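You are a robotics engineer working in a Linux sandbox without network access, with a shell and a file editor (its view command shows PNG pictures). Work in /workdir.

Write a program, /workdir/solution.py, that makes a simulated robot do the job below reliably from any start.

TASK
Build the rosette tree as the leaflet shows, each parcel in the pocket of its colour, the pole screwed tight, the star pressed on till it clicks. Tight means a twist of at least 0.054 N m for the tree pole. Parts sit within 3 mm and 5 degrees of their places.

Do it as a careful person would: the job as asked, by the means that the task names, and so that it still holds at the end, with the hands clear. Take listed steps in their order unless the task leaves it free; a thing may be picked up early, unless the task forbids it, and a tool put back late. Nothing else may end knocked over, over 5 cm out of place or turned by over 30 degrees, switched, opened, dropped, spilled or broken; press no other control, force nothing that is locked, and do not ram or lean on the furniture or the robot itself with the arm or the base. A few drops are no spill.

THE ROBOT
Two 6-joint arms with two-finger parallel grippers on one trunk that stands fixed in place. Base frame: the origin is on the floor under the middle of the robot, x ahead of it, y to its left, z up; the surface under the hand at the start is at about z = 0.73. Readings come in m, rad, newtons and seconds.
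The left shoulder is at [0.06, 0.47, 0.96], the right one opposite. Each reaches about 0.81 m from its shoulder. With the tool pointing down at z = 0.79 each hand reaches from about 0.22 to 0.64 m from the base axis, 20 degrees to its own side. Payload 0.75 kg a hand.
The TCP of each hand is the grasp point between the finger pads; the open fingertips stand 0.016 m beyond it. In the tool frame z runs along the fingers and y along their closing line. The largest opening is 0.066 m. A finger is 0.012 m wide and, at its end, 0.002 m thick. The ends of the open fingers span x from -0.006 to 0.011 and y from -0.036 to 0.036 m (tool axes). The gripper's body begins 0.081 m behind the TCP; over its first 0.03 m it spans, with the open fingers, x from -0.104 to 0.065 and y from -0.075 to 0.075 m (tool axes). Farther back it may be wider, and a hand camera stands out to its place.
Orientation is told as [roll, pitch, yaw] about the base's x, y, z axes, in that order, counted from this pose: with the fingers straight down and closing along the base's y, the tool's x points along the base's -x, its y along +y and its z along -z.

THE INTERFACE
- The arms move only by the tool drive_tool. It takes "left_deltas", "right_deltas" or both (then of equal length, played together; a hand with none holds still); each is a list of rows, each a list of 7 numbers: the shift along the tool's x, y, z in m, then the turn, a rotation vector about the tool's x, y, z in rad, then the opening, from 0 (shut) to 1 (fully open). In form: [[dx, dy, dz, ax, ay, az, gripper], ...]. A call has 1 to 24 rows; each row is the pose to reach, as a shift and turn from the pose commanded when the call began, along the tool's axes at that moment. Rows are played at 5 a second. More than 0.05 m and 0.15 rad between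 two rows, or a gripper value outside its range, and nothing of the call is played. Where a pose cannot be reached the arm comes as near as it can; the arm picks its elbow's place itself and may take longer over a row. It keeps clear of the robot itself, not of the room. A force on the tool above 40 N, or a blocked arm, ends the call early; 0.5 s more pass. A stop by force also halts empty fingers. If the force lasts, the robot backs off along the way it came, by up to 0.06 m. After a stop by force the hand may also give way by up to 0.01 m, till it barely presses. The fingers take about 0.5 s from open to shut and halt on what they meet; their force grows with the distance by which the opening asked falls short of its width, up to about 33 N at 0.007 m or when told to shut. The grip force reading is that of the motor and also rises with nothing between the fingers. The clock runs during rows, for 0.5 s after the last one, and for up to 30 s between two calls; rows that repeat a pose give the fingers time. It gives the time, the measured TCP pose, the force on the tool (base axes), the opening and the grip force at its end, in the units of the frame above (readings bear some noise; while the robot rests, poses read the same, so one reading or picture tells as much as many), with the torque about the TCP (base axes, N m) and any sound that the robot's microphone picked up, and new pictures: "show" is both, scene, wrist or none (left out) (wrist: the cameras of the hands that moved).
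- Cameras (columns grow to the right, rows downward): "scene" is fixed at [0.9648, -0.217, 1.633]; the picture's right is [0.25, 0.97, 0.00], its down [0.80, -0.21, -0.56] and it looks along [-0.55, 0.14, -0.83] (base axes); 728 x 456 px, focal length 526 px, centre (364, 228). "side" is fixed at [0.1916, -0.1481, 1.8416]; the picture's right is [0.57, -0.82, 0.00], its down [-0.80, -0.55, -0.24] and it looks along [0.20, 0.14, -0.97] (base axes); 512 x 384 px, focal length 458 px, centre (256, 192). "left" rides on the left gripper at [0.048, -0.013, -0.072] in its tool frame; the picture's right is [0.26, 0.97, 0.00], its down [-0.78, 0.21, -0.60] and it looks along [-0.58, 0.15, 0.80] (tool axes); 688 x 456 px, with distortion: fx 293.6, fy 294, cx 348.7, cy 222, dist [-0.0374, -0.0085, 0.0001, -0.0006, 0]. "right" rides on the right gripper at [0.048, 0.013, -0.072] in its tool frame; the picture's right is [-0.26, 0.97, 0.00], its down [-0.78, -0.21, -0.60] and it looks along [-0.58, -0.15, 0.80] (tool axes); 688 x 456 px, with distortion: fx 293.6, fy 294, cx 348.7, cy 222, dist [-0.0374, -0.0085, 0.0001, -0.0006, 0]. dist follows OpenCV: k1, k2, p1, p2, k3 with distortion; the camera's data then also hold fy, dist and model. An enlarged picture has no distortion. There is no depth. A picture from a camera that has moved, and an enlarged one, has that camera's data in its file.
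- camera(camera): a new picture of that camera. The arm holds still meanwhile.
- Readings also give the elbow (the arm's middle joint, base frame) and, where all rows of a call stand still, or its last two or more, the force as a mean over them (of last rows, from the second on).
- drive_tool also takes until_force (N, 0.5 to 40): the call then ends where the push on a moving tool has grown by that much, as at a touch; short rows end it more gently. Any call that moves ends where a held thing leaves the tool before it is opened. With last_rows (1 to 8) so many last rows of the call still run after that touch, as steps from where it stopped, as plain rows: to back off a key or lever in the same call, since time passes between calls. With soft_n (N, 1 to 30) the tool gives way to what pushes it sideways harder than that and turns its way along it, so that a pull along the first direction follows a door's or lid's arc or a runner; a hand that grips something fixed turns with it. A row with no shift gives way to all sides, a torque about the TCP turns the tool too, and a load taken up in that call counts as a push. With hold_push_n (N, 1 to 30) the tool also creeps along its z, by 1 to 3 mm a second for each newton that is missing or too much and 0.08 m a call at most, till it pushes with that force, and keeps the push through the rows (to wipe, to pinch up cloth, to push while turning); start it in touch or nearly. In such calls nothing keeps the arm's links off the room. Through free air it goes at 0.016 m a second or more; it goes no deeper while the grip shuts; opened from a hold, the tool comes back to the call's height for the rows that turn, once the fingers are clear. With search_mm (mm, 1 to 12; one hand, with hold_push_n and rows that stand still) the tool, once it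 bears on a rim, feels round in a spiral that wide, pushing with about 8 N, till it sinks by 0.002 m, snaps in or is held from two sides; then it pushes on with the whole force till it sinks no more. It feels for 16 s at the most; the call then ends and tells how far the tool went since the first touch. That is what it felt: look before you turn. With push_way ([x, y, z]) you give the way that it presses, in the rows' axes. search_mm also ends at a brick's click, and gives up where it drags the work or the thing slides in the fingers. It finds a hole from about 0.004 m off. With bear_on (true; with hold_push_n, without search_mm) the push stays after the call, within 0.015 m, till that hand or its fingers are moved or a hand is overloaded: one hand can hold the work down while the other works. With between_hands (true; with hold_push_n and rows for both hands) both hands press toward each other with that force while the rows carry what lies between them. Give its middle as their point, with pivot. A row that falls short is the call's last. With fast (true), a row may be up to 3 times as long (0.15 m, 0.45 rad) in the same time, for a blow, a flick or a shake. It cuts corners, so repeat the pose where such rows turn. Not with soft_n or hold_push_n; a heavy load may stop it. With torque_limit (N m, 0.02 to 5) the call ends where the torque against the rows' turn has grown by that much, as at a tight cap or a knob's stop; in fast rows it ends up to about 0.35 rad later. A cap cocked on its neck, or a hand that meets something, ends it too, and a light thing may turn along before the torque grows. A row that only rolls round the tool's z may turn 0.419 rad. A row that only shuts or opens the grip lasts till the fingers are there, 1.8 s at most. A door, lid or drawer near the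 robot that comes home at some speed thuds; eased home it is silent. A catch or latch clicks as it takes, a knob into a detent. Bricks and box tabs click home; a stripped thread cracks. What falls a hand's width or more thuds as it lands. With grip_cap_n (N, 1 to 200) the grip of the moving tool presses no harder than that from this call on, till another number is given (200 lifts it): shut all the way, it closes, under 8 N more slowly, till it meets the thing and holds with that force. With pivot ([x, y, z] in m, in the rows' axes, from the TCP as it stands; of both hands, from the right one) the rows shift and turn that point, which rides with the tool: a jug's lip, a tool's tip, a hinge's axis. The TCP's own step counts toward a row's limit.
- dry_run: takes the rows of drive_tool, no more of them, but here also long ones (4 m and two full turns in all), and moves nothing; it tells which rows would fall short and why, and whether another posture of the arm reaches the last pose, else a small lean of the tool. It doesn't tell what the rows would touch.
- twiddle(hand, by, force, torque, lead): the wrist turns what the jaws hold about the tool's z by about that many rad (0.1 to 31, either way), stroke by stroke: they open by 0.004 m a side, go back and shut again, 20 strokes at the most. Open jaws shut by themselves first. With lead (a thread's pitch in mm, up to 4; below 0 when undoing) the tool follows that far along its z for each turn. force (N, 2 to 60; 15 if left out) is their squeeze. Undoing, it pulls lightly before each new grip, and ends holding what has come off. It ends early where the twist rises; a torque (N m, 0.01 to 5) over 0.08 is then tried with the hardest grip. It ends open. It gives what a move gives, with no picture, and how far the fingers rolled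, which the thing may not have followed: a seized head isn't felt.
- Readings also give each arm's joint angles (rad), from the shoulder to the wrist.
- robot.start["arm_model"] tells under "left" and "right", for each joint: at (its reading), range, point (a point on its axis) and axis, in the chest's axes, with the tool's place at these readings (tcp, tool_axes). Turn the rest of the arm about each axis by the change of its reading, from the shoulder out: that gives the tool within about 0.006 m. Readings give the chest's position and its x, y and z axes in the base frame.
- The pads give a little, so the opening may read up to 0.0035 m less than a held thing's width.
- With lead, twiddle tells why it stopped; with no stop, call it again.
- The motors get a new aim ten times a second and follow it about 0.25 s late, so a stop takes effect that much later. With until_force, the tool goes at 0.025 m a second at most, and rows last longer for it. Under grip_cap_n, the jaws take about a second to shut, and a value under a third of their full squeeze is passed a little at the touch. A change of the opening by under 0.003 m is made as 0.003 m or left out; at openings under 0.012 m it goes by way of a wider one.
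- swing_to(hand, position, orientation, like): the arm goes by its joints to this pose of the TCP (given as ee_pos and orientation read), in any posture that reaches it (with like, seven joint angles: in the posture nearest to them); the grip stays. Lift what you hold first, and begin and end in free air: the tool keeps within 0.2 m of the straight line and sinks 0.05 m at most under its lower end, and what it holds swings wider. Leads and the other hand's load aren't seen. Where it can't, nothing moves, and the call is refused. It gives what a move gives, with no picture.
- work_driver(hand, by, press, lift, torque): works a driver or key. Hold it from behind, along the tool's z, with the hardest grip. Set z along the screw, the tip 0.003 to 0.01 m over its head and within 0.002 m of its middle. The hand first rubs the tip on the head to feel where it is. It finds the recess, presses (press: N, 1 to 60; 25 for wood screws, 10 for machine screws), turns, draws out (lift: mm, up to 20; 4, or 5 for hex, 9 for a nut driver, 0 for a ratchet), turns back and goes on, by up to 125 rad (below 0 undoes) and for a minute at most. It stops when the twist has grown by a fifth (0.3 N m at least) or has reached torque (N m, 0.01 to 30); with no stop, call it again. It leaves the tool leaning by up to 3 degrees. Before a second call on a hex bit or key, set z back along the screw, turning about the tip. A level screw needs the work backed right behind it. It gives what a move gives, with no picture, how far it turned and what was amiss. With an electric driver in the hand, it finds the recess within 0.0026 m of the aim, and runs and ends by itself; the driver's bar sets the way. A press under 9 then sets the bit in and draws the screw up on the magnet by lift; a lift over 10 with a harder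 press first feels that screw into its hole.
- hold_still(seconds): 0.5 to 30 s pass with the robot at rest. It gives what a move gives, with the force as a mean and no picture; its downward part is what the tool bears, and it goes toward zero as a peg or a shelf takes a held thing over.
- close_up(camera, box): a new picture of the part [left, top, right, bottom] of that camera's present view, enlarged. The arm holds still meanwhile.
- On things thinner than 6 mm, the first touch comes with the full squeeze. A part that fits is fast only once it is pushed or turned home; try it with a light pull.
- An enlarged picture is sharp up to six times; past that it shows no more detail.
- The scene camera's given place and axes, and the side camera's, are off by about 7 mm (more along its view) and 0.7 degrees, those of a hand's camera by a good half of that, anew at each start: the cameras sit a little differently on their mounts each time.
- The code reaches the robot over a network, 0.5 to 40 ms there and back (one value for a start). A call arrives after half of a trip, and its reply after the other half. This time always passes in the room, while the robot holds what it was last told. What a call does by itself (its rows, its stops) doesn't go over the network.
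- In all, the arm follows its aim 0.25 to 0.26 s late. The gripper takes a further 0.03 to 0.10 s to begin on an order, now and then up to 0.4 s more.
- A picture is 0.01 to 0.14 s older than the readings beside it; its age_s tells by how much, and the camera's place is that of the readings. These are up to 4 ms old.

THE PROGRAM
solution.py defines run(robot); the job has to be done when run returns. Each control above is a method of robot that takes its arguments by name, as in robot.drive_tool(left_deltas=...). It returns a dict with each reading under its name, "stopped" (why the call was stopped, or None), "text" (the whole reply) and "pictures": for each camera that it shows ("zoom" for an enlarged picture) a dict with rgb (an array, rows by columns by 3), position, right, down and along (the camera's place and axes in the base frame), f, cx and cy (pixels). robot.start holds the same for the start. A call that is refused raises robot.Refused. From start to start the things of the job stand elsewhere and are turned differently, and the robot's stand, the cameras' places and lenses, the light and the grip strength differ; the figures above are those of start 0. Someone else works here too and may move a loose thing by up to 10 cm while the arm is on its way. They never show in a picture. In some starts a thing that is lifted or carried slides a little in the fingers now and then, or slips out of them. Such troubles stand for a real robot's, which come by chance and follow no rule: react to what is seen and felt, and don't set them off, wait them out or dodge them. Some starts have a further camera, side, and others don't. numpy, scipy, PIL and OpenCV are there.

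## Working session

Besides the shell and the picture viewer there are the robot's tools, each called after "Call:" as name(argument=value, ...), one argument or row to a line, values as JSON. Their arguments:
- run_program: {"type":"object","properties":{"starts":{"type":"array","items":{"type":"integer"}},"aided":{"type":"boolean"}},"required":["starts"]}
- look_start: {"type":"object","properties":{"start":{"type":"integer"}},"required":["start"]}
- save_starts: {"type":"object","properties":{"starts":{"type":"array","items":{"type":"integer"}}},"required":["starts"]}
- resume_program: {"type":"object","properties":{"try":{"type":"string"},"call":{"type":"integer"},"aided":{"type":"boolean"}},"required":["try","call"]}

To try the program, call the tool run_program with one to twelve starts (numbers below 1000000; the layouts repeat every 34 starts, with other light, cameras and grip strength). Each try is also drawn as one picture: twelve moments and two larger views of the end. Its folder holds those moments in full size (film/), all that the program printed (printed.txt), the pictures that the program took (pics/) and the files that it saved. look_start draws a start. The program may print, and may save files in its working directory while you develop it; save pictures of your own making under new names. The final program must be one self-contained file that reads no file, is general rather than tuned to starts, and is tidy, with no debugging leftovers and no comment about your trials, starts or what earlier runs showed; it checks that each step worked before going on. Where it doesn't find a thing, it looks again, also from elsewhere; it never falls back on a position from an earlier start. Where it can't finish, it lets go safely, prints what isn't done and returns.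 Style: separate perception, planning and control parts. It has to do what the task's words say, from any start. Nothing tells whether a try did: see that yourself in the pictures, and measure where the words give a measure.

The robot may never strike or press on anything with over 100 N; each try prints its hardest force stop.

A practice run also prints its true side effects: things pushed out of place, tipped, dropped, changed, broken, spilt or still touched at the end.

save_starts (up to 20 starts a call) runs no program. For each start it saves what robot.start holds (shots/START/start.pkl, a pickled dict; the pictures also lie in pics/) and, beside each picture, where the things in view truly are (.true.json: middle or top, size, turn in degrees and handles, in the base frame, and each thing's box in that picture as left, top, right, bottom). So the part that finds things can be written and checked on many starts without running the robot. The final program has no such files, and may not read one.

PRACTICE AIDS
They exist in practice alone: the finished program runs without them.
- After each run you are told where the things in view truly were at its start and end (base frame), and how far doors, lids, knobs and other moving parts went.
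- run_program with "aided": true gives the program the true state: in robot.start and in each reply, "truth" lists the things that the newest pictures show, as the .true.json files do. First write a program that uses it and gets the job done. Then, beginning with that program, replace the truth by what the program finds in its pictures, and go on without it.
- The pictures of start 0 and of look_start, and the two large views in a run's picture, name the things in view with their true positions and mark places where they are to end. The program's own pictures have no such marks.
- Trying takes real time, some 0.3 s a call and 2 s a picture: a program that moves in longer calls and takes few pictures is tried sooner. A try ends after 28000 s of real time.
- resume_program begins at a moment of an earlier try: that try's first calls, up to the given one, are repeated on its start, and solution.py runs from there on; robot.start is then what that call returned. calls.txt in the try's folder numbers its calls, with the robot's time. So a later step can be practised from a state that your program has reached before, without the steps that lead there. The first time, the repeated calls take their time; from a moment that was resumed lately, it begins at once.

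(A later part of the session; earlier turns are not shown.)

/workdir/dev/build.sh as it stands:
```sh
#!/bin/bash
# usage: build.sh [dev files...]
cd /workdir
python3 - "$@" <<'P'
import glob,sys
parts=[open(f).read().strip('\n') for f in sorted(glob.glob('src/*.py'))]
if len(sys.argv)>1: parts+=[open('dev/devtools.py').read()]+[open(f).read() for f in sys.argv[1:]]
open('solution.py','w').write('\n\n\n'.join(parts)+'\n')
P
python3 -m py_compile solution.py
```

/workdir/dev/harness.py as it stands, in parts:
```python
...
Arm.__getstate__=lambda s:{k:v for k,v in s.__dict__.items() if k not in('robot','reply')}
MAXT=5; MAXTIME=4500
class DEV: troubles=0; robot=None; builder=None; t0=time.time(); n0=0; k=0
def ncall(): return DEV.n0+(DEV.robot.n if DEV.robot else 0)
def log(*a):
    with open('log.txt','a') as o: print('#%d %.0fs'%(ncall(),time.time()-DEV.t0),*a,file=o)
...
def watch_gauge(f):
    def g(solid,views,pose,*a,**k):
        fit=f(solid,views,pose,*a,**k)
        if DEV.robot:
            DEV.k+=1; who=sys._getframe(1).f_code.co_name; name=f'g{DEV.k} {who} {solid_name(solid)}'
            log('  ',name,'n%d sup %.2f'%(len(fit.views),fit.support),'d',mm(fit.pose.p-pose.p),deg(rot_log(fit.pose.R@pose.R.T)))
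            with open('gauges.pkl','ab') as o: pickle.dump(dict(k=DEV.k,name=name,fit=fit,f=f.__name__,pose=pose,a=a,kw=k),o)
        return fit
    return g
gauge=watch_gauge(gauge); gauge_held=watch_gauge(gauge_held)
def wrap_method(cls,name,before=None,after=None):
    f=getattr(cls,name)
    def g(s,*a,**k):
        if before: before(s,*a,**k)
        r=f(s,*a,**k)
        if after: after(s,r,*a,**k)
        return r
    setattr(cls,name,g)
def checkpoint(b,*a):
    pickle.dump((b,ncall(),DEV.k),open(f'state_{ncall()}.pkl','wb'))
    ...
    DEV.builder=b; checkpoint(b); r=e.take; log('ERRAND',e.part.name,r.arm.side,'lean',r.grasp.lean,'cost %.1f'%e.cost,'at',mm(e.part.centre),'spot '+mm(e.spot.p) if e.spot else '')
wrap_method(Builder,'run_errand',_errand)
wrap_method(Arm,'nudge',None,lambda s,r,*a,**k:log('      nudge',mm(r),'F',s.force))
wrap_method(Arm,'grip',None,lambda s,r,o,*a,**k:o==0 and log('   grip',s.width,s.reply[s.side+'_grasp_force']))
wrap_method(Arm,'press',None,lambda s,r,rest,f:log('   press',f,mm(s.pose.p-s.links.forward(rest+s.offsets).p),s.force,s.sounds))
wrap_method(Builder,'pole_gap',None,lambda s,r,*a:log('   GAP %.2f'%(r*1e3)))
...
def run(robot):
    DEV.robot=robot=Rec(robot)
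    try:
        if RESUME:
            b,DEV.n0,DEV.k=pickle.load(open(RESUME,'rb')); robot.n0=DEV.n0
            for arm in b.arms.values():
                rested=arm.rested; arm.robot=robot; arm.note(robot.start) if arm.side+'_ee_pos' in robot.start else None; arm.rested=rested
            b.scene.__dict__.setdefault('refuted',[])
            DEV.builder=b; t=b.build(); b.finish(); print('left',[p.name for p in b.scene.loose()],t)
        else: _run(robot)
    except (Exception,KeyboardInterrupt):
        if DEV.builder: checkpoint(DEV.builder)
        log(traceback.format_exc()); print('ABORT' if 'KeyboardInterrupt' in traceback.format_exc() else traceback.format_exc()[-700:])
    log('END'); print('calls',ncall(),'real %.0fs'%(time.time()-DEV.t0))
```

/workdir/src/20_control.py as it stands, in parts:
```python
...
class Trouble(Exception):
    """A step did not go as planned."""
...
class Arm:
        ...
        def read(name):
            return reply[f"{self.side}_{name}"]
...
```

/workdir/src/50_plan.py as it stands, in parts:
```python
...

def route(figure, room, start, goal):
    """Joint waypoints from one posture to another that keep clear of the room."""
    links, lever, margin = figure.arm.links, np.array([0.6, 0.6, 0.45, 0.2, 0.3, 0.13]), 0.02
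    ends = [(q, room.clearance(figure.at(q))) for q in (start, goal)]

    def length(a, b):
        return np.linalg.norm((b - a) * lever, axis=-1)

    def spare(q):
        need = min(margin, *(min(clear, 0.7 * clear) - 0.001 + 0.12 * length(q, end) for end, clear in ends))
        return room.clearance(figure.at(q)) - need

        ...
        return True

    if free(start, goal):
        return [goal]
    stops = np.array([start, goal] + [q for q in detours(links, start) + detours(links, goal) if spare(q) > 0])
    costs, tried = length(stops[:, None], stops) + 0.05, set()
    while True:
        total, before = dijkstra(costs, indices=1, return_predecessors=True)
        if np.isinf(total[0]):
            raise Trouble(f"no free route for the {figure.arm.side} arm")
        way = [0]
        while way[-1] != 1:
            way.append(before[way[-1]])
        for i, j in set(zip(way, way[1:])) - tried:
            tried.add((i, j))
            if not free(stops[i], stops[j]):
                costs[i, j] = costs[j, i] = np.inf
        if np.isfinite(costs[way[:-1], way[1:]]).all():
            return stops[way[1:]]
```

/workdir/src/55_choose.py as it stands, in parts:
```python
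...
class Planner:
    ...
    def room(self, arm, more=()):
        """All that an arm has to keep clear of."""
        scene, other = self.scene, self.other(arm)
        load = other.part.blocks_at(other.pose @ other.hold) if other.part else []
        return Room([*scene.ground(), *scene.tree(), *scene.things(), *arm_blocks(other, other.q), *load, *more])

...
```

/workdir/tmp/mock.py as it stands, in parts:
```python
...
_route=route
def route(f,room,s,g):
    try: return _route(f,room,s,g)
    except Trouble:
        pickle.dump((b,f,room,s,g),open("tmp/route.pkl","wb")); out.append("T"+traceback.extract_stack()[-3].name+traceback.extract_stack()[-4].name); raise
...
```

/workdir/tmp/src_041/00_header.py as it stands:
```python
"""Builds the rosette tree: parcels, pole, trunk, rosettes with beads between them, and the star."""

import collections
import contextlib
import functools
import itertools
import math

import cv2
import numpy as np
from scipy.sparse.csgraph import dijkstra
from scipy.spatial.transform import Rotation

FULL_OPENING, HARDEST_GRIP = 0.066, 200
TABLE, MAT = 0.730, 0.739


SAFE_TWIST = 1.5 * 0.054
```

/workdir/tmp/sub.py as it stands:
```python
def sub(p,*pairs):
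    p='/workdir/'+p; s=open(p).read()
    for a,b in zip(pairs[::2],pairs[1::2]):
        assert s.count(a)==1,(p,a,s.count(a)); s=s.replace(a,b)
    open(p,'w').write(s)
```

```bash
cd /workdir && cat src/42_parts.py src/45_finder.py; cat tmp/mock.py; cat dev/devtools.py; cat tmp/lg.sh tmp/d3.py
```

```text
# =============================================================================================
# The parts and where they are believed to be
# =============================================================================================

def block(half_x, half_y, low, high, corner=0):
    """A box with rounded upright edges, from millimetres: its middle, half sizes and corner radius."""
    return Pose(None, [0, 0, (low + high) / 2000]), np.array([half_x, half_y, (high - low) / 2]) / 1000, corner / 1000


def drum(radius, low, high):
    return block(radius, radius, low, high, radius)


def turned_rests(rotation, height, period):
    return [(rot_z(a) @ rotation, height) for a in np.arange(0, period - 0.01, np.pi / 12)]


class Grasp:
    """The tool's pose in a part's frame, with a point between the pads on the part's axis.

    Lengths are given in millimetres. The closing fingers turn a `skew` away, which leaves the grasp
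    `firm`. A grasp that is not `exact` only serves to shift a part.
    """

    def __init__(self, cost, width, lean, pad, height, turn=Pose(), skew=0, exact=True):
        R = tool_axes(0, lean)
        self.pose = Pose(rot_z(skew)) @ turn @ Pose(R, (UP * height - R @ [pad[0], 1, pad[1]]) / 1000)
        self.cost, self.width, self.lean = cost + 5 * abs(skew), width * (1 + 0.7 * abs(skew)) / 1000, lean
        self.firm = Grasp(cost, width, lean, pad, height) if skew else self
        self.exact = exact and not skew


LEAN_COSTS = {0.92: 0, 0.78: 0, 0.65: 0.3, 1.05: 0.5, 1.25: 1, 1.5: 1, 0.5: 0.5, 0.3: 0.5, 0.1: 0.7,
              -0.15: 1, -0.45: 2, -0.7: 3, -0.85: 3}


def tip_grasps(depth):
    return [Grasp(cost, 22, lean, (3.5 + 3 * math.sin(lean), 12.3), -depth) for lean, cost in LEAN_COSTS.items()]


class Part:
    """A loose part, with the pose in which it is believed to be and how far that may be off.

    middle:   the point on its axis that is seen as its middle from above
    rests:    its usual ways to lie on a level surface, each a rotation and the height of the middle
    falls:    its further ways to lie after a fall
    wobble:   how far it may tilt from those
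    turns:    in how many ways round its axis it looks the same
    blocks:   the room that it takes
    height:   by how much it makes the tree grow
    tip:      the point that meets its seat, or the pole, first
    squeeze:  the grip that it bears, in newtons
    sight:    the radius round the fingertips that a close picture of it takes in
    gripped:  its shape between the fingers, if that differs
    sure:     the share of its outline that a close picture has to show
    tippings: the angles by which it may have tipped over its foot's edge
    """

    wobble, turns, size, sight, gripped, sure, falls, tippings = 0.004, 24, "", 0.02, None, 0.52, [], [0.3]

    def __init__(self, colour):
        self.colour, self.name = colour, f"{self.size} {colour} {self.kind}".strip()
        self.pose, self.spread, self.placed = None, None, False

    @property
    def centre(self):
        return self.pose.apply([0, 0, self.middle])

    @property
    def tip(self):
        return -self.height * UP

    def blocks_at(self, pose):
        return [(pose, shape) for shape in self.blocks]

    def alike(self, pose):
        return [pose @ Pose(rot_z(2 * np.pi * k / self.turns)) for k in range(self.turns)]

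    def tipped(self, pose):
        return [pose @ Pose().turned(rot_exp(angle * np.cross(UP, way)), self.tip + self.radius * way)
                for angle in self.tippings for way in map(level, np.arange(8) * np.pi / 4)]


class Parcel(Part):
    kind, solid, blocks, turns, sure = "parcel", PARCEL, [block(13, 13, -24, 0)], 4, 0.62
    radius, middle, height, squeeze, sight = 0.013, -0.012, 0.024, 8, 0.028
    rests, falls = turned_rests(np.eye(3), 0.012, np.pi / 2), turned_rests(rot_y(np.pi / 2), 0.013, 2 * np.pi)
    grasps = [Grasp(cost + more, 26, lean, (4, pad), -depth, skew=skew)
              for lean, cost in {0.35: 0, 0.6: 0.3, 0.1: 0.5, 0.8: 1, 0.95: 1.5, 1.2: 2, -0.25: 1.5, -0.55: 3}.items()
              for pad, depth, more in [(10, 6, 0), (10, 2, 1), (17, 9, 3)] for skew in (0, -0.2, 0.2, -0.4, 0.4)]
    grasps += [Grasp(7, 37, lean, (4, 10), -6, Pose(rot_z(np.pi / 4))) for lean in (0.35, 0.6, 0.7, 0.8, 0.95, 1.2)]


class Pole(Part):
    kind, solid, blocks, wobble = "pole", POLE, [drum(5, -236.5, 0)], 0.04
    radius, middle, height, squeeze, sight = 0.005, -0.22, POLE_LENGTH, 15, 0.13
    rests, tip, tippings = [(np.eye(3), 0.017)], -(POLE_LENGTH + STUD_LENGTH) * UP, [0.04, 0.08]
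    grasps = [Grasp(cost + more, 14, lean, (3.5, 6), -depth)
              for lean, cost in [(1.4, 0), (1.2, 1)] for depth, more in [(105, 0), (60, 1)]]


class Trunk(Part):
    kind, solid, blocks = "trunk", TRUNK, [drum(13, -50, 0)]
    radius, middle, height, squeeze, sight = 0.013, -0.025, 0.05, 14, 0.045
    rests, falls = [(np.eye(3), 0.025)], turned_rests(rot_y(np.pi / 2), 0.013, 2 * np.pi)
    grasps = [Grasp(cost, 26, lean, (3.5, 8), -10) for lean, cost in LEAN_COSTS.items()]


class Bead(Part):
    kind, solid, blocks = "bead", BEAD, [drum(11, -10, 0)]
    radius, middle, height, squeeze = 0.010, -0.005, 0.01, 18
    rests, grasps = [(np.eye(3), 0.005)], tip_grasps(4.5)


class Rosette(Part):
    kind, middle, height, squeeze, sure, grasps = "rosette", -0.017, 0.015, 1, 0.38, tip_grasps(5.8)

    def __init__(self, rank):
        self.size = ["giant", "huge", "large", "medium", "small", "little", "tiny"][rank]
        super().__init__(["green", "cream"][rank % 2])
        radius, foot = 68 - 7.2 * rank, 24 - 0.6 * rank
        self.solid, self.blocks = rosette_solid(radius, foot), [drum(11, -15, 0), drum(radius, -foot, -11)]
        self.radius, self.rests = radius / 1000, [(np.eye(3), foot / 1000 + self.middle)]
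        self.gripped = rosette_solid(radius, foot, 0.9)


class Star(Part):
    kind, solid, turns, wobble, tip = "star", STAR, 2, 0.1, np.zeros(3)
    blocks = [drum(10, 0, 16), block(4, 15, 6, 28), block(4, 8, 28, 52)]
    radius, middle, height, squeeze, sight = 0.013, 0.008, 0.0135, 14, 0.042
    rests, falls = turned_rests(rot_y(np.pi / 2 + 0.14), 0.0108, 2 * np.pi), turned_rests(np.eye(3), 0.008, np.pi)
    grasps = [Grasp(cost + more + abs(spin), 29, lean, (3, 9), height,
                    Pose().turned(rot_exp([spin, 0, 0]), UP * 0.027), exact=not spin)
              for lean, cost in {1.4: 0, 1.57: 0.3, 1.15: 1, -1.4: 1, -1.57: 1.3, -1.15: 2}.items()
              for height, more in [(14, 0), (19, 0.5)] for spin in (0, 0.8 * np.pi, -0.8 * np.pi)]


class Scene:
    """The workplace: the mat's corners, the leaflet, base, cup and small posts, and the parts in order.

    `refuted` lists the places at which a close look did not find a part.
    """

    def __init__(self):
        self.mat = self.leaflet = self.base = self.cup = None
        self.posts, self.refuted, self.pole = [], [], Pole("wooden")
        self.parts = [Parcel(colour) for colour, _ in POCKETS] + [self.pole, Trunk("brown")]
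        for rank in range(7):
            self.parts += [Rosette(rank), Bead("red") if rank < 6 else Star("gold")]

    @property
    def mat_top(self):
        return self.base.p[2] - BASE_HEIGHT

    def loose(self):
        return [part for part in self.parts if not part.placed]

    def due(self):
        """The loose parts of which any may be placed next: the parcels in any order, then the leaflet's next one."""
        wanted = self.parts[len(self.parts) - len(self.loose())]
        return [part for part in self.loose() if part.name == wanted.name or part.kind == wanted.kind == "parcel"]

    def beyond_mat(self, point):
        """How far a point lies outside the mat, and the way out across the nearest edge."""
        outside = np.r_[self.mat[0] - point[:2], point[:2] - self.mat[1]]
        return outside.max(), level([np.pi, -np.pi / 2, 0, np.pi / 2][outside.argmax()])

    def resting_poses(self, part, xy, rests):
        """The poses in which a part can rest at a place, flat or leaning on the mat's edge, with their spreads."""
        (beyond, out), step, slack = self.beyond_mat(xy), MAT - TABLE, 0.004
        floor = BASE_HEIGHT * (np.abs(self.base.inverse().apply([*xy, MAT])[:2]).max() < 0.06)
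        tilts = np.linspace(1.0, math.asin(min(0.8, step / (2 * part.radius))), 100)
        for rotation, height in rests:
            ways = [(floor, 0.0)] * int(beyond < slack) + [(-step, 0.0)] * int(beyond > part.radius - slack)
            overhangs = step / np.tan(tilts) - part.radius * np.cos(tilts) + height * np.sin(tilts)
            if -slack < beyond < overhangs[-1] + slack:
                leaning = np.interp(beyond + slack * np.array([-1, 0, 1]), np.maximum.accumulate(overhangs), tilts)
                ways += [(part.radius * math.sin(tilt) - step, tilt) for tilt in leaning]
            for foot, tilt in ways:
                R, wobble = rot_exp(np.cross(UP, out) * tilt) @ rotation, part.wobble + tilt ** 2 / 2
                yield (Pose(R, np.r_[xy, self.mat_top + foot + height * math.cos(tilt)] - R[:, 2] * part.middle),
                       [0.006, 0.006, 0.003, wobble, wobble, 0.3])

    def rival_poses(self, part):
        """Other poses, with their spreads, that a part may have about its believed place."""
        spread = np.maximum(part.spread, [0.003] * 3 + [0.06] * 3)
        rivals = [(pose, spread) for pose in [part.pose, *part.tipped(part.pose)]]
        rivals += self.resting_poses(part, part.centre[:2], part.rests + part.falls)
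        return [(pose.shifted(rise * UP), spread) for pose, spread in rivals for rise in (0, -0.005, 0.005)]

    def seats(self, part):
        """The poses in which a part is where it belongs."""
        if part.kind == "parcel":
            pockets = [self.base @ Pose(None, floor + UP * part.height) for colour, floor in POCKETS if colour == part.colour]
            return [pocket for pocket in pockets
                    if all(other.pose.gap(pocket)[0] > 0.03 for other in self.parts if other.placed)]
        if part.kind == "pole":
            return [self.base @ Pose(None, UP * POLE_LENGTH)]
        grown = sum(other.height for other in self.parts[self.parts.index(self.pole) + 1:] if other.placed)
        depth = part.height if part.kind == "star" else POLE_LENGTH - grown - part.height
        return [Pose(rot_between(self.base.R[:, 2], self.pole.pose.R[:, 2]) @ self.base.R, self.pole.pose.apply(-UP * depth))]

    def screens(self):
        """The tall things that hide others."""
        return [(LEAFLET, self.leaflet)] + [(part.solid, part.pose) for part in self.parts if part.placed]

    def others(self, but):
        """All the parts that may hide one of them."""
        return [(part.solid, part.pose) for part in self.parts if part.pose and part is not but]

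    def ground(self):
        """The table, the mat and the deck on which the robot's arms stand, as blocks with their frames."""
        half = (self.mat[1] - self.mat[0]) * 500
        return [(Pose(None, [0.6, 0, self.mat_top + TABLE - MAT]), block(1000, 1500, -200, 0)),
                (Pose(None, np.r_[self.mat.mean(0), self.mat_top]), block(*half, -200, 0)),
                (Pose(None, [-0.11, 0, 0.845]), block(300, 1000, -300, 0))]

    def tree(self):
        """The base in its fence and what has been put on it."""
        return [(self.base, block(*size)) for size in [(60, 60, -30, 0), (70, 28, -30, -10), (28, 70, -30, -10)]] + [
            shape for part in self.parts if part.placed for shape in part.blocks_at(part.pose)]

    def things(self, but=None):
        """All else that stands on the table."""
        fixed = [(self.leaflet @ Pose(None, [0.05, 0, 0]), block(50, 218, 0, 335))]
        fixed += [(post, drum(4, -20, 0)) for post in self.posts] + [(self.cup, drum(15, -32, 0))] * bool(self.cup)
        return fixed + [shape for part in self.loose() if part.pose and part is not but for shape in part.blocks_at(part.pose)]
# =============================================================================================
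# Perception: finding things
# =============================================================================================

def find_leaflet(points):
    """The pose of the middle of the leaflet's foot, from the many features on its sloping face."""
    points = points[(points[:, 2] > MAT + 0.05) & (points[:, 0] > 0.5) & (points[:, 0] < 0.95)]
    if len(points) < 30:
        raise Trouble("the leaflet is not in sight")
    trios = points[np.random.default_rng(0).integers(len(points), size=(200, 3))]
    normals = unit(np.cross(trios[:, 1] - trios[:, 0], trios[:, 2] - trios[:, 0]) + 1e-12)
    near = np.abs(points @ normals.T - (trios[:, 0] * normals).sum(1)) < 0.003
    face = points[near[:, near.sum(0).argmax()]]
    middle = face.mean(0)
    behind = np.linalg.svd(face - middle, full_matrices=False)[2][2]
    behind *= -np.sign(behind[2])
    across = unit(np.cross(UP, behind))
    upward = np.cross(behind, across)
    middle += across * np.percentile((face - middle) @ across, [0.5, 99.5]).mean()
    return Pose(np.c_[behind, across, upward], middle - upward * (middle[2] - MAT) / upward[2])


class Finder:
    """Finds things in a set of wide pictures: by colour on maps first, then by their edges."""

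    ORDER = ["parcel", "rosette", "star", "trunk", "bead", "pole"]

    def __init__(self, scene, views, casts, screens):
        self.scene, self.layers, self.screens = scene, [], screens
        for view in views:
            logarithm = np.log(view.rgb[::4, ::4][clear_share(view)[::4, ::4] > 0] + 6.0) - casts[view.side]
            self.layers.append((view, clear_share(view, screens), casts[view.side] + np.percentile(logarithm.mean(1), 70)))
        self.lowest, self.low, self.high = (TopView(self.layers, height) for height in (0.737, 0.746, 0.758))
        self.open = (self.lowest.seen & self.high.seen).astype(np.uint8)

    def views_of(self, point, count=4):
        """The views that show a point best."""
        def merit(layer):
            view, clear, _ = layer
            return sample(clear, view.project(point)[None, None])[0, 0] / np.linalg.norm(point - view.pose.p)
        return [layer[0] for layer in sorted(self.layers, key=merit)[::-1][:count] if merit(layer) > 0]

    def strike_out(self, solid, pose, margin=3):
        """Keeps further finds away from the place of a known thing."""
        outline = cv2.convexHull(TopView.cell(pose.apply(solid.quads.reshape(-1, 3)))[:, ::-1].astype(np.int32))
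        cv2.fillConvexPoly(self.open, outline, 0)
        cv2.polylines(self.open, [outline], True, 0, 2 * margin)

    def peaks(self, score, least, count=12):
        """The highest scores, with their places, where nothing has been found yet."""
        score = np.where(self.open, score, 0)
        for _ in range(count):
            cell = np.unravel_index(score.argmax(), score.shape)
            if score[cell] < least:
                break
            yield score[cell], TopView.place(cell)
            cv2.circle(score, (int(cell[1]), int(cell[0])), 12, 0, -1)

    def find_mat(self):
        """The corners of the rectangle that holds most grey and least wood."""
        grey = 1 - 2 * np.clip(self.low.share("wood") + self.low.share("brown"), 0, 1)
        grey = np.where(self.low.seen & (self.low.light > -0.45), grey, 0)
        ends = [(200, 450), (300, 900)]
        for axis in (1, 0, 1):
            running = np.cumsum(np.take(grey, range(*ends[1 - axis]), 1 - axis).sum(1 - axis))
            last = (running - np.minimum.accumulate(running)).argmax()
            ends[axis] = running[:last].argmin(), last
        return TopView.place(np.array(ends).T + 0.5)

    def find_base(self):
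        """The base's pose, turned so that its pockets' colours are those of POCKETS."""
        shares = {colour: self.high.share(colour) for colour in ("brown", "red", "blue")}
        for _, xy in self.peaks(cv2.blur(np.maximum.reduce(list(shares.values())), (120, 120)), 0.4):
            guesses = [(Pose(R, np.r_[xy, height]), [0.006] * 3 + [0.02, 0.02, 0.3])
                       for R, height in turned_rests(rot_z(-np.pi / 4), MAT + BASE_HEIGHT, np.pi / 2)]
            fit = best_fit(BASE, self.views_of(guesses[0][0].p, 6), guesses, 0.01)
            if fit.support > 0.5:
                def agreement(pose):
                    return sum(mean_within(shares[colour], 8)[tuple(TopView.cell(pose.apply(place)))]
                               for colour, place in POCKETS)
                return max((fit.pose @ Pose(rot_z(a)) for a in (0, np.pi / 2)), key=agreement)
        raise Trouble("the base is not in sight")

    def likeness(self, part):
        """A map of how much each cell looks like the middle of a part, and the least that counts."""
        size = part.radius * 1000
        if part.kind == "rosette":
            green = self.low.share("green")
            if part.colour == "green":
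                return mean_within(green, size - 2, 14) - mean_within(green, size + 8, size + 2), 0.45
            spokes = [top.spokes(size - 4, 15) - top.spokes(size + 3, size - 3) / 2 for top in (self.low, self.lowest)]
            return np.maximum(*spokes) + self.high.holes() - mean_within(green, size), 0.35
        tint, inner, outer, least = {"parcel": (part.colour, 15, 22, 0.25), "star": ("gold", 7, 14, 0.3),
                                     "trunk": ("brown", 12, 28, 0.4), "bead": ("red", 11, 16, 0.2),
                                     "pole": ("wood", 13, 22, 0.3)}[part.kind]
        shares = [top.share(tint) for top in (self.low, self.lowest if part.kind == "bead" else self.high)]
        if part.kind == "parcel":
            shares = [cv2.morphologyEx(share, cv2.MORPH_CLOSE, np.ones((7, 7))) for share in shares]
        return np.maximum(*(mean_within(s, inner) - mean_within(s, outer + 6, outer) for s in shares)), least

    def has_size(self, rosette, xy):
        """Whether the rim of a rosette at some place fits this one best among those of its colour."""
        rivals = [part for part in self.scene.parts if (part.kind, part.colour) == (rosette.kind, rosette.colour)]
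        return rosette is max(rivals, key=lambda part: self.low.rim(xy, part.radius) + self.lowest.rim(xy, part.radius))

    def fit(self, part, guesses, reach):
        views = self.views_of(guesses[0][0].apply(part.solid.quads.mean((0, 1))))
        return best_fit(part.solid, views, guesses, reach, self.screens)

    def fit_resting(self, part, xy):
        """Fits a part at a place as it usually lies, or as fallen over where that is clearly better."""
        fit = self.fit(part, list(self.scene.resting_poses(part, xy, part.rests)), 0.008)
        if part.falls and fit.support < part.sure + 0.1:
            fit = clearly_better(fit, self.fit(part, list(self.scene.resting_poses(part, xy, part.falls)), 0.008), 0.15)
        return fit

    def accept(self, part, fit):
        part.pose, part.spread = fit.pose, fit.spread
        self.strike_out(part.solid, part.pose)

    def seek(self, part):
        """Takes the first clear fit at a likely place, or else the best one that no close look has refuted."""
        doubtful = []
        for likeness, xy in self.peaks(*self.likeness(part)):
            if part.kind == "rosette" and not self.has_size(part, xy):
                continue
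            fit = self.fit_resting(part, xy)
            if fit.support > part.sure:
                return self.accept(part, fit)
            if fit.support > 0.55 * part.sure and all(np.linalg.norm(xy - place) > 0.015 for place in self.scene.refuted):
                doubtful.append((likeness * fit.support / (1 + 10 * max(0, self.scene.beyond_mat(xy)[0] - 0.1)), fit))
        if doubtful:
            self.accept(part, max(doubtful, key=lambda pair: pair[0])[1])

    def find_parts(self, parts):
        """Confirms the parts that have a pose, unless their place is out of sight, and seeks the others."""
        for part in self.scene.parts:
            if part.placed:
                self.strike_out(part.solid, part.pose)
            elif part in parts and part.pose and len(self.views_of(part.centre)) > 1:
                fit, part.pose = self.fit(part, [(part.pose, part.spread)], 0.004), None
                if fit.support > 0.8 * part.sure:
                    self.accept(part, fit)
        for kind in self.ORDER:
            for part in parts:
                if part.kind == kind and not part.pose:
                    self.seek(part)
            self.strike_out(BASE, self.scene.base, 10)
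        if self.scene.pole in parts and self.scene.pole.pose:
            self.scene.cup = Pose(None, np.r_[self.scene.pole.centre[:2], self.scene.mat_top + 0.032])

    def find_posts(self):
        """The poses of small wooden pegs that stand on the mat."""
        wood, posts = self.low.share("wood"), []
        for _, xy in self.peaks(mean_within(wood, 4) - 2 * mean_within(wood, 12, 7), 0.15):
            guess = Pose(None, np.r_[xy, self.scene.mat_top + 0.009])
            fit = best_fit(POST, self.views_of(guess.p), [(guess, [0.005] * 3 + [0.004] * 3)], 0.006, self.screens)
            posts += [fit.pose] * int(fit.support > 0.6)
        return posts
exec(open('tmp/d3.py').read())
cv2.setNumThreads(1)
# logic and planner dry run with a perfect robot
class MF:
    def __init__(s,pose,spread=None): s.pose=pose; s.support=0.9; s.spread=[.004]*6
def _move(a,q): a.motor=np.array(q); a.aim_joints=a.motor; a.aim=a.links.forward(a.motor); N[0]+=1
def _play(a,c,**o):
    _move(a,c[-1]); a.width=a.opening if a.opening else 0.02
    if 'torque_limit' in o: raise Resisted('x')
    a.sounds.append('snap')
Arm.play=_play; Arm.lag=lambda a,q,w:np.zeros(6)
def _aim(a,q): _move(a,q); return True
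Arm.aim_at=_aim; Arm.interrupted=lambda a:False
def _look(a,*k): N[0]+=1; v=types.SimpleNamespace(screens=[],pose=a.camera_at(a.pose).pose,tool=a.pose); return v
Arm.look=_look
gauge=lambda s,v,p,*a:MF(p); gauge_held=gauge_shown=gauge; gauge_gap=lambda *a:0.0
gauge_lying=lambda part,*a:MF(part.pose)
Builder.seek_in_seat=lambda s:None
Builder.survey=lambda s,parts:(_ for _ in ()).throw(KeyboardInterrupt())
_re=Builder.run_errand
def re_(b,e):
    out.append('%s%s:%s%.0f%s'%(e.part.name[:3],e.part.kind[:1],e.take.arm.side[0].upper(),e.cost,'*' if e.spot else '')); _re(b,e)
checkpoint=lambda *a:None; log=lambda *a:None
Builder.run_errand=re_
def _t(s,*a):
    Exception.__init__(s,*a)
    if not isinstance(s,Resisted): out.append('T<%s>'%a[0])
Trouble.__init__=_t
_ch=Builder.check_hovering
def ch(b,arm,run):
    w=b.planner.other(arm); S=[]
    _w=b.watch
    def watch(a,stops,*k): S.extend(stops); return _w(a,stops,*k)
    b.watch=watch
    try: _ch(b,arm,run)
    finally: del b.watch
    c=[w.camera_at(w.links.forward(q)).pose.p-b.scene.pole.pose.p for q in S]; h=np.cross(arm.pose.R[:,1],UP)
    W.append([round(np.degrees(angle_between(c[0]*[1,1,0],c[1]*[1,1,0])))]+[round(np.linalg.norm(x)*100) for x in c])
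Builder.check_hovering=ch
_route=route
def route(f,room,s,g):
    try: return _route(f,room,s,g)
    except Trouble:
        pickle.dump((b,f,room,s,g),open("tmp/route.pkl","wb")); out.append("T"+traceback.extract_stack()[-3].name+traceback.extract_stack()[-4].name); raise
for st in map(int,sys.argv[1:]):
    N=[0]; out=[]; W=[]; t=time.process_time()
    b=Builder(FakeRobot(st)); b.scene=b.planner.scene=pickle.load(open(f'tmp/scene_{st}.pkl','rb'))
    for a in b.arms.values(): a.motor=posture(a,*PARKED); a.reply={'stopped':None,a.side+'_grasp_force':0}
    b.SETBACKS=4
    try: b.build(); b.finish()
    except KeyboardInterrupt: pass
    W=np.array(W or [[0,0,0]])
    print(st,'left',len(b.scene.loose()),'calls',N[0],'cpu %.0f'%(time.process_time()-t),'sep',W[:,0].min(),W[:,0].max(),'dist',W[:,1:].min(),W[:,1:].max(),' '.join(o for o in out if o[0]=='T' or o[-1]=='*' or float(o.split(':')[1][1:])>4),flush=True)
import pickle, time, os, sys
np.set_printoptions(precision=4, suppress=True, linewidth=200)
class Rec:
    """records calls"""
    def __init__(s, robot): s._r=robot; s.start=robot.start; s.Refused=robot.Refused; s.log=[]; s.n=0; s.n0=0
    def __getattr__(s, name):
        f=getattr(s._r,name)
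        def call(**kw):
            r=f(**kw); s.n+=1
            with open('calls.log','a') as o:
                o.write(f"#{s.n+s.n0} {name} "+str({k:(len(v) if k.endswith('deltas') else v) for k,v in kw.items()})[:200]+' | '+' ; '.join(l for l in r.get('text','').split('\n') if not l.startswith(('left_','right_','chest')))+'\n')
            return r
        return call
def view_pack(v):
    d={k:x for k,x in v.__dict__.items() if k not in('cache','screens')}
    for k in list(d):
        if isinstance(d[k],Pose): d[k]=('pose',d[k].R,d[k].p)
    d['rgb']=cv2.imencode('.png',v.rgb)[1]
    return d
def view_unpack(d):
    v=View.__new__(View); v.__dict__.update({k:(Pose(x[1],x[2]) if isinstance(x,tuple) and len(x)==3 and isinstance(x[0],str) else x) for k,x in d.items()}); v.rgb=cv2.imdecode(d['rgb'],1); v.cache={}; v.screens=[(fingers(v.width),v.tool)] if hasattr(v,'width') else []; return v
def save_views(name, views, **extra): pickle.dump(dict(views=[view_pack(v) for v in views], **extra), open(name,'wb'))
def load_views(name):
    d=pickle.load(open(name,'rb')); d['views']=[view_unpack(v) for v in d['views']]; return d
#!/bin/bash
# usage: lg.sh run_startS from to [n=include nudges]
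awk -v a=$2 -v b=$3 '{n=substr($1,2)+0} /^#/ && n>=a && n<=b' /workdir/runs/$1/log.txt | { [ -n "$4" ] && cat || grep -v nudge; } | sed -E 's/^(#[0-9]+) [0-9]+s +/\1 /; s/check_//; s/ +/ /g' | cut -c1-120
exec(open('tmp/gv.py').read())
def state(r,c=None):
    fs=sorted(glob.glob(rundir(r)+'/state_*.pkl'),key=lambda f:int(f.split('_')[-1][:-4]))
    return pickle.load(open(fs[0] if c is None else rundir(r)+f'/state_{c}.pkl','rb'))[0]
def refind(r,c,verbose=()):
    b=state(r); V=pickle.load(open(rundir(r)+f'/survey_{c}.pkl','rb'))
    for v in V: v.screens=[(fingers(v.width),v.tool)]
    S=Scene(); S.leaflet,S.mat,S.base=b.scene.leaflet,b.scene.mat,b.scene.base
    F=Finder(S,V,b.casts,S.screens()); F.tried=[]
    bf=globals()['best_fit']
    def spy(solid,views,guesses,*a,**k):
        f=bf(solid,views,guesses,*a,**k); part=sys._getframe(1).f_locals.get('part')
        if part: F.tried.append((part.name,f,guesses[0][0].p))
        return f
    globals()['best_fit']=spy
    try: F.find_parts(S.parts)
    finally: globals()['best_fit']=bf
    return S,F
def topimg(T):
    l=T.light; im=np.dstack([l+T.tint.imag-(T.tint.real+T.tint.imag)/3,l-(T.tint.real+T.tint.imag)/3,l+T.tint.real-(T.tint.real+T.tint.imag)/3])
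    return np.clip(170*np.exp(0.7*im),0,255).astype(np.uint8)
if sys.argv[0].endswith('d3.py'):
    ims=[]
    for a in sys.argv[1:]:
        r,c=a.split('@'); S,F=refind(r,c)
        print(a,'missing',[p.name for p in S.parts if not p.pose]); print('  ',' '.join('%s%s:%.2f%s'%(n.split()[0][:3],n.split()[-1][:2],f.support,'' if f.support>0.5 else '@'+mm(f.pose.p)) for n,f,_ in F.tried))
        for p in S.parts:
            if not p.pose:
                L,least=F.likeness(p); print('  peaks',p.name,[(mm(xy),round(float(L[tuple(TopView.cell(xy))]),2)) for _,xy in F.peaks(L,0.05,4)],least)
        ims.append(topimg(F.low)[50:560,100:1130])
    cv2.imwrite('tmp/a.png',np.vstack(ims))
```

```bash
cd /workdir && cat tmp/sub.py && python3 - <<'P'
exec(open('tmp/sub.py').read())
sub('src/50_plan.py','''def route(figure, room, start, goal):
    """Joint waypoints from one posture to another that keep clear of the room."""
    links, lever, margin = figure.arm.links, np.array([0.6, 0.6, 0.45, 0.2, 0.3, 0.13]), 0.02
''','''def route(figure, room, start, goal, margin=0.02):
    """Joint waypoints from one posture to another that keep clear of the room, by a smaller margin if need be."""
    links, lever = figure.arm.links, np.array([0.6, 0.6, 0.45, 0.2, 0.3, 0.13])
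''','''        if np.isinf(total[0]):
            raise Trouble(f"no free route for the {figure.arm.side} arm")
''','''        if np.isinf(total[0]):
            if margin < 0.005:
                raise Trouble(f"no free route for the {figure.arm.side} arm")
            return route(figure, room, start, goal, margin / 2.2)
''')
sub('src/00_header.py','''TABLE, MAT = 0.730, 0.739


SAFE_TWIST = 1.5 * 0.054''','''TABLE, MAT = 0.730, 0.739
SAFE_TWIST = 1.5 * 0.054''')
sub('tmp/mock.py','def route(f,room,s,g):\n    try: return _route(f,room,s,g)','def route(f,room,s,g,*m):\n    if m: out.append("Tm%.3f"%m[0])\n    try: return _route(f,room,s,g,*m)')
P
tail -c 200 src/00_header.py; cat tmp/gv.py | head -30; dev/build.sh dev/harness.py; export OMP_NUM_THREADS=1; python3 tmp/mock.py 6
```

```text
def sub(p,*pairs):
    p='/workdir/'+p; s=open(p).read()
    for a,b in zip(pairs[::2],pairs[1::2]):
        assert s.count(a)==1,(p,a,s.count(a)); s=s.replace(a,b)
    open(p,'w').write(s)
2
import numpy as np
from scipy.sparse.csgraph import dijkstra
from scipy.spatial.transform import Rotation

FULL_OPENING, HARDEST_GRIP = 0.066, 200
TABLE, MAT = 0.730, 0.739
SAFE_TWIST = 1.5 * 0.054
exec(open('tmp/pre.py').read()); exec(open('dev/harness.py').read())
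def rundir(r): return sorted(glob.glob('runs/*'))[-1] if r=='last' else f'runs/{r}' if '_' in str(r) else glob.glob(f'runs/{int(r):03d}_*')[0]
def gauges(r):
    out={}
    with open(rundir(r)+'/gauges.pkl','rb') as f:
        while True:
            try: g=pickle.load(f); out[g['k']]=g
            except EOFError: return out
def thumb(fit,k,label,size=300,crop=True):
    im=draw(fit,k,crop,size); im=(255*(im/255.)**0.7).astype(np.uint8); cv2.putText(im,label,(3,12),0,0.4,(0,255,255)); return im
if sys.argv[0].endswith('gv.py'):
    # usage: gv.py run cols size ks...
    G=gauges(sys.argv[1]); ims=[]
    ks=[k for a in sys.argv[4:] for k in (range(int(a.split('-')[0]),int(a.split('-')[-1])+1) if a[0].isdigit() else [k for k in G if a in G[k]['name']]) if k in G]
    for k in ks:
        f=G[k]['fit']
        for j in range(len(f.views)): ims.append(thumb(f,j,G[k]['name'].replace('check_','')+' %.2f'%f.support,int(sys.argv[3]),not os.environ.get('FULL')))
    grid(ims,int(sys.argv[2]))
6 left 0 calls 906 cpu 62 sep 57 86 dist 20 40 redb:R7* Tm0.009 giar:L4* litr:L4*
```

```bash
cd /workdir && python3 - <<'P'
exec(open('tmp/sub.py').read())
sub('dev/harness.py','''    def g(solid,views,pose,*a,**k):
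        fit=f(solid,views,pose,*a,**k)
        if DEV.robot:
            DEV.k+=1;''','''    def g(solid,views,pose,*a,**k):
        DEV.depth+=1
        try: fit=f(solid,views,pose,*a,**k)
        finally: DEV.depth-=1
        if DEV.robot and not DEV.depth:
            if isinstance(solid,Part): solid,pose=solid.solid,solid.pose
            DEV.k+=1;''',
'gauge=watch_gauge(gauge); gauge_held=watch_gauge(gauge_held)','gauge,gauge_held,gauge_lying,gauge_shown=map(watch_gauge,(gauge,gauge_held,gauge_lying,gauge_shown))',
'MAXT=5; MAXTIME=4500','MAXT=14; MAXTIME=7200',
'class DEV: troubles=0;','class DEV: depth=0; troubles=0;',
"wrap_method(Builder,'run_errand',_errand)","wrap_method(Builder,'run_errand',_errand)\ndef _deliver(b,arm): checkpoint(b); log('DELIVER',arm.part.name,b.attempts)\nwrap_method(Builder,'deliver',_deliver)\nwrap_method(Builder,'recover',lambda b:log('RECOVER'))",
"pose=pose,a=a,kw=k),o)","pose=pose,a=a if f.__name__!='gauge_lying' else a[:1],kw=k),o)",
"    log('END');","    import resource; log('END rss',resource.getrusage(0).ru_maxrss//1024);")
P
cat tmp/pre.py | head -20; dev/build.sh dev/harness.py; du -sh runs; df -h . | tail -1; ls runs | tail -20
```

```text
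import glob
for f in sorted(glob.glob('/workdir/src/*.py')): exec(open(f).read())
exec(open('/workdir/dev/devtools.py').read())
exec(open('/workdir/dev/plot.py').read())
import json
class FakeRobot:
    def __init__(s,i): s.start=pickle.load(open(f'/workdir/shots/{i}/start.pkl','rb'))
def ortho(v,origin,ex,ey,xr,yr,s=4000,step=0.01,gain=1.0,grid_on=True):
    xs=np.arange(xr[0],xr[1],1/s); ys=np.arange(yr[0],yr[1],1/s)
    P=np.array(origin)+xs[None,:,None]*np.array(ex)+ys[:,None,None]*np.array(ey)
    px=v.project(P).astype(np.float32)
    im=cv2.remap(v.rgb[...,::-1],px[...,0],px[...,1],cv2.INTER_CUBIC)
    if gain!=1: im=(255*(im/255.)**(1/gain)).astype(np.uint8)
    im=np.ascontiguousarray(im)
    if grid_on:
        ov=im.copy()
        for x in np.arange(np.ceil(xr[0]/step),xr[1]/step):
            c=int(round((x*step-xr[0])*s)); cv2.line(ov,(c,0),(c,im.shape[0]),(0,255,255) if x else (0,0,255),1)
        for y in np.arange(np.ceil(yr[0]/step),yr[1]/step):
            c=int(round((y*step-yr[0])*s)); cv2.line(ov,(0,c),(im.shape[1],c),(0,255,255) if y else (0,0,255),1)
3.5G	runs
/dev/vda        252G  5.3G   76G   7% /
036_start0
037_start0
038_start0
039_start0
040_start1
040_start4
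040_start5
040_start6
041_start1
041_start10
041_start11
041_start12
041_start2
041_start3
041_start4
041_start5
041_start6
041_start7
041_start8
041_start9
```

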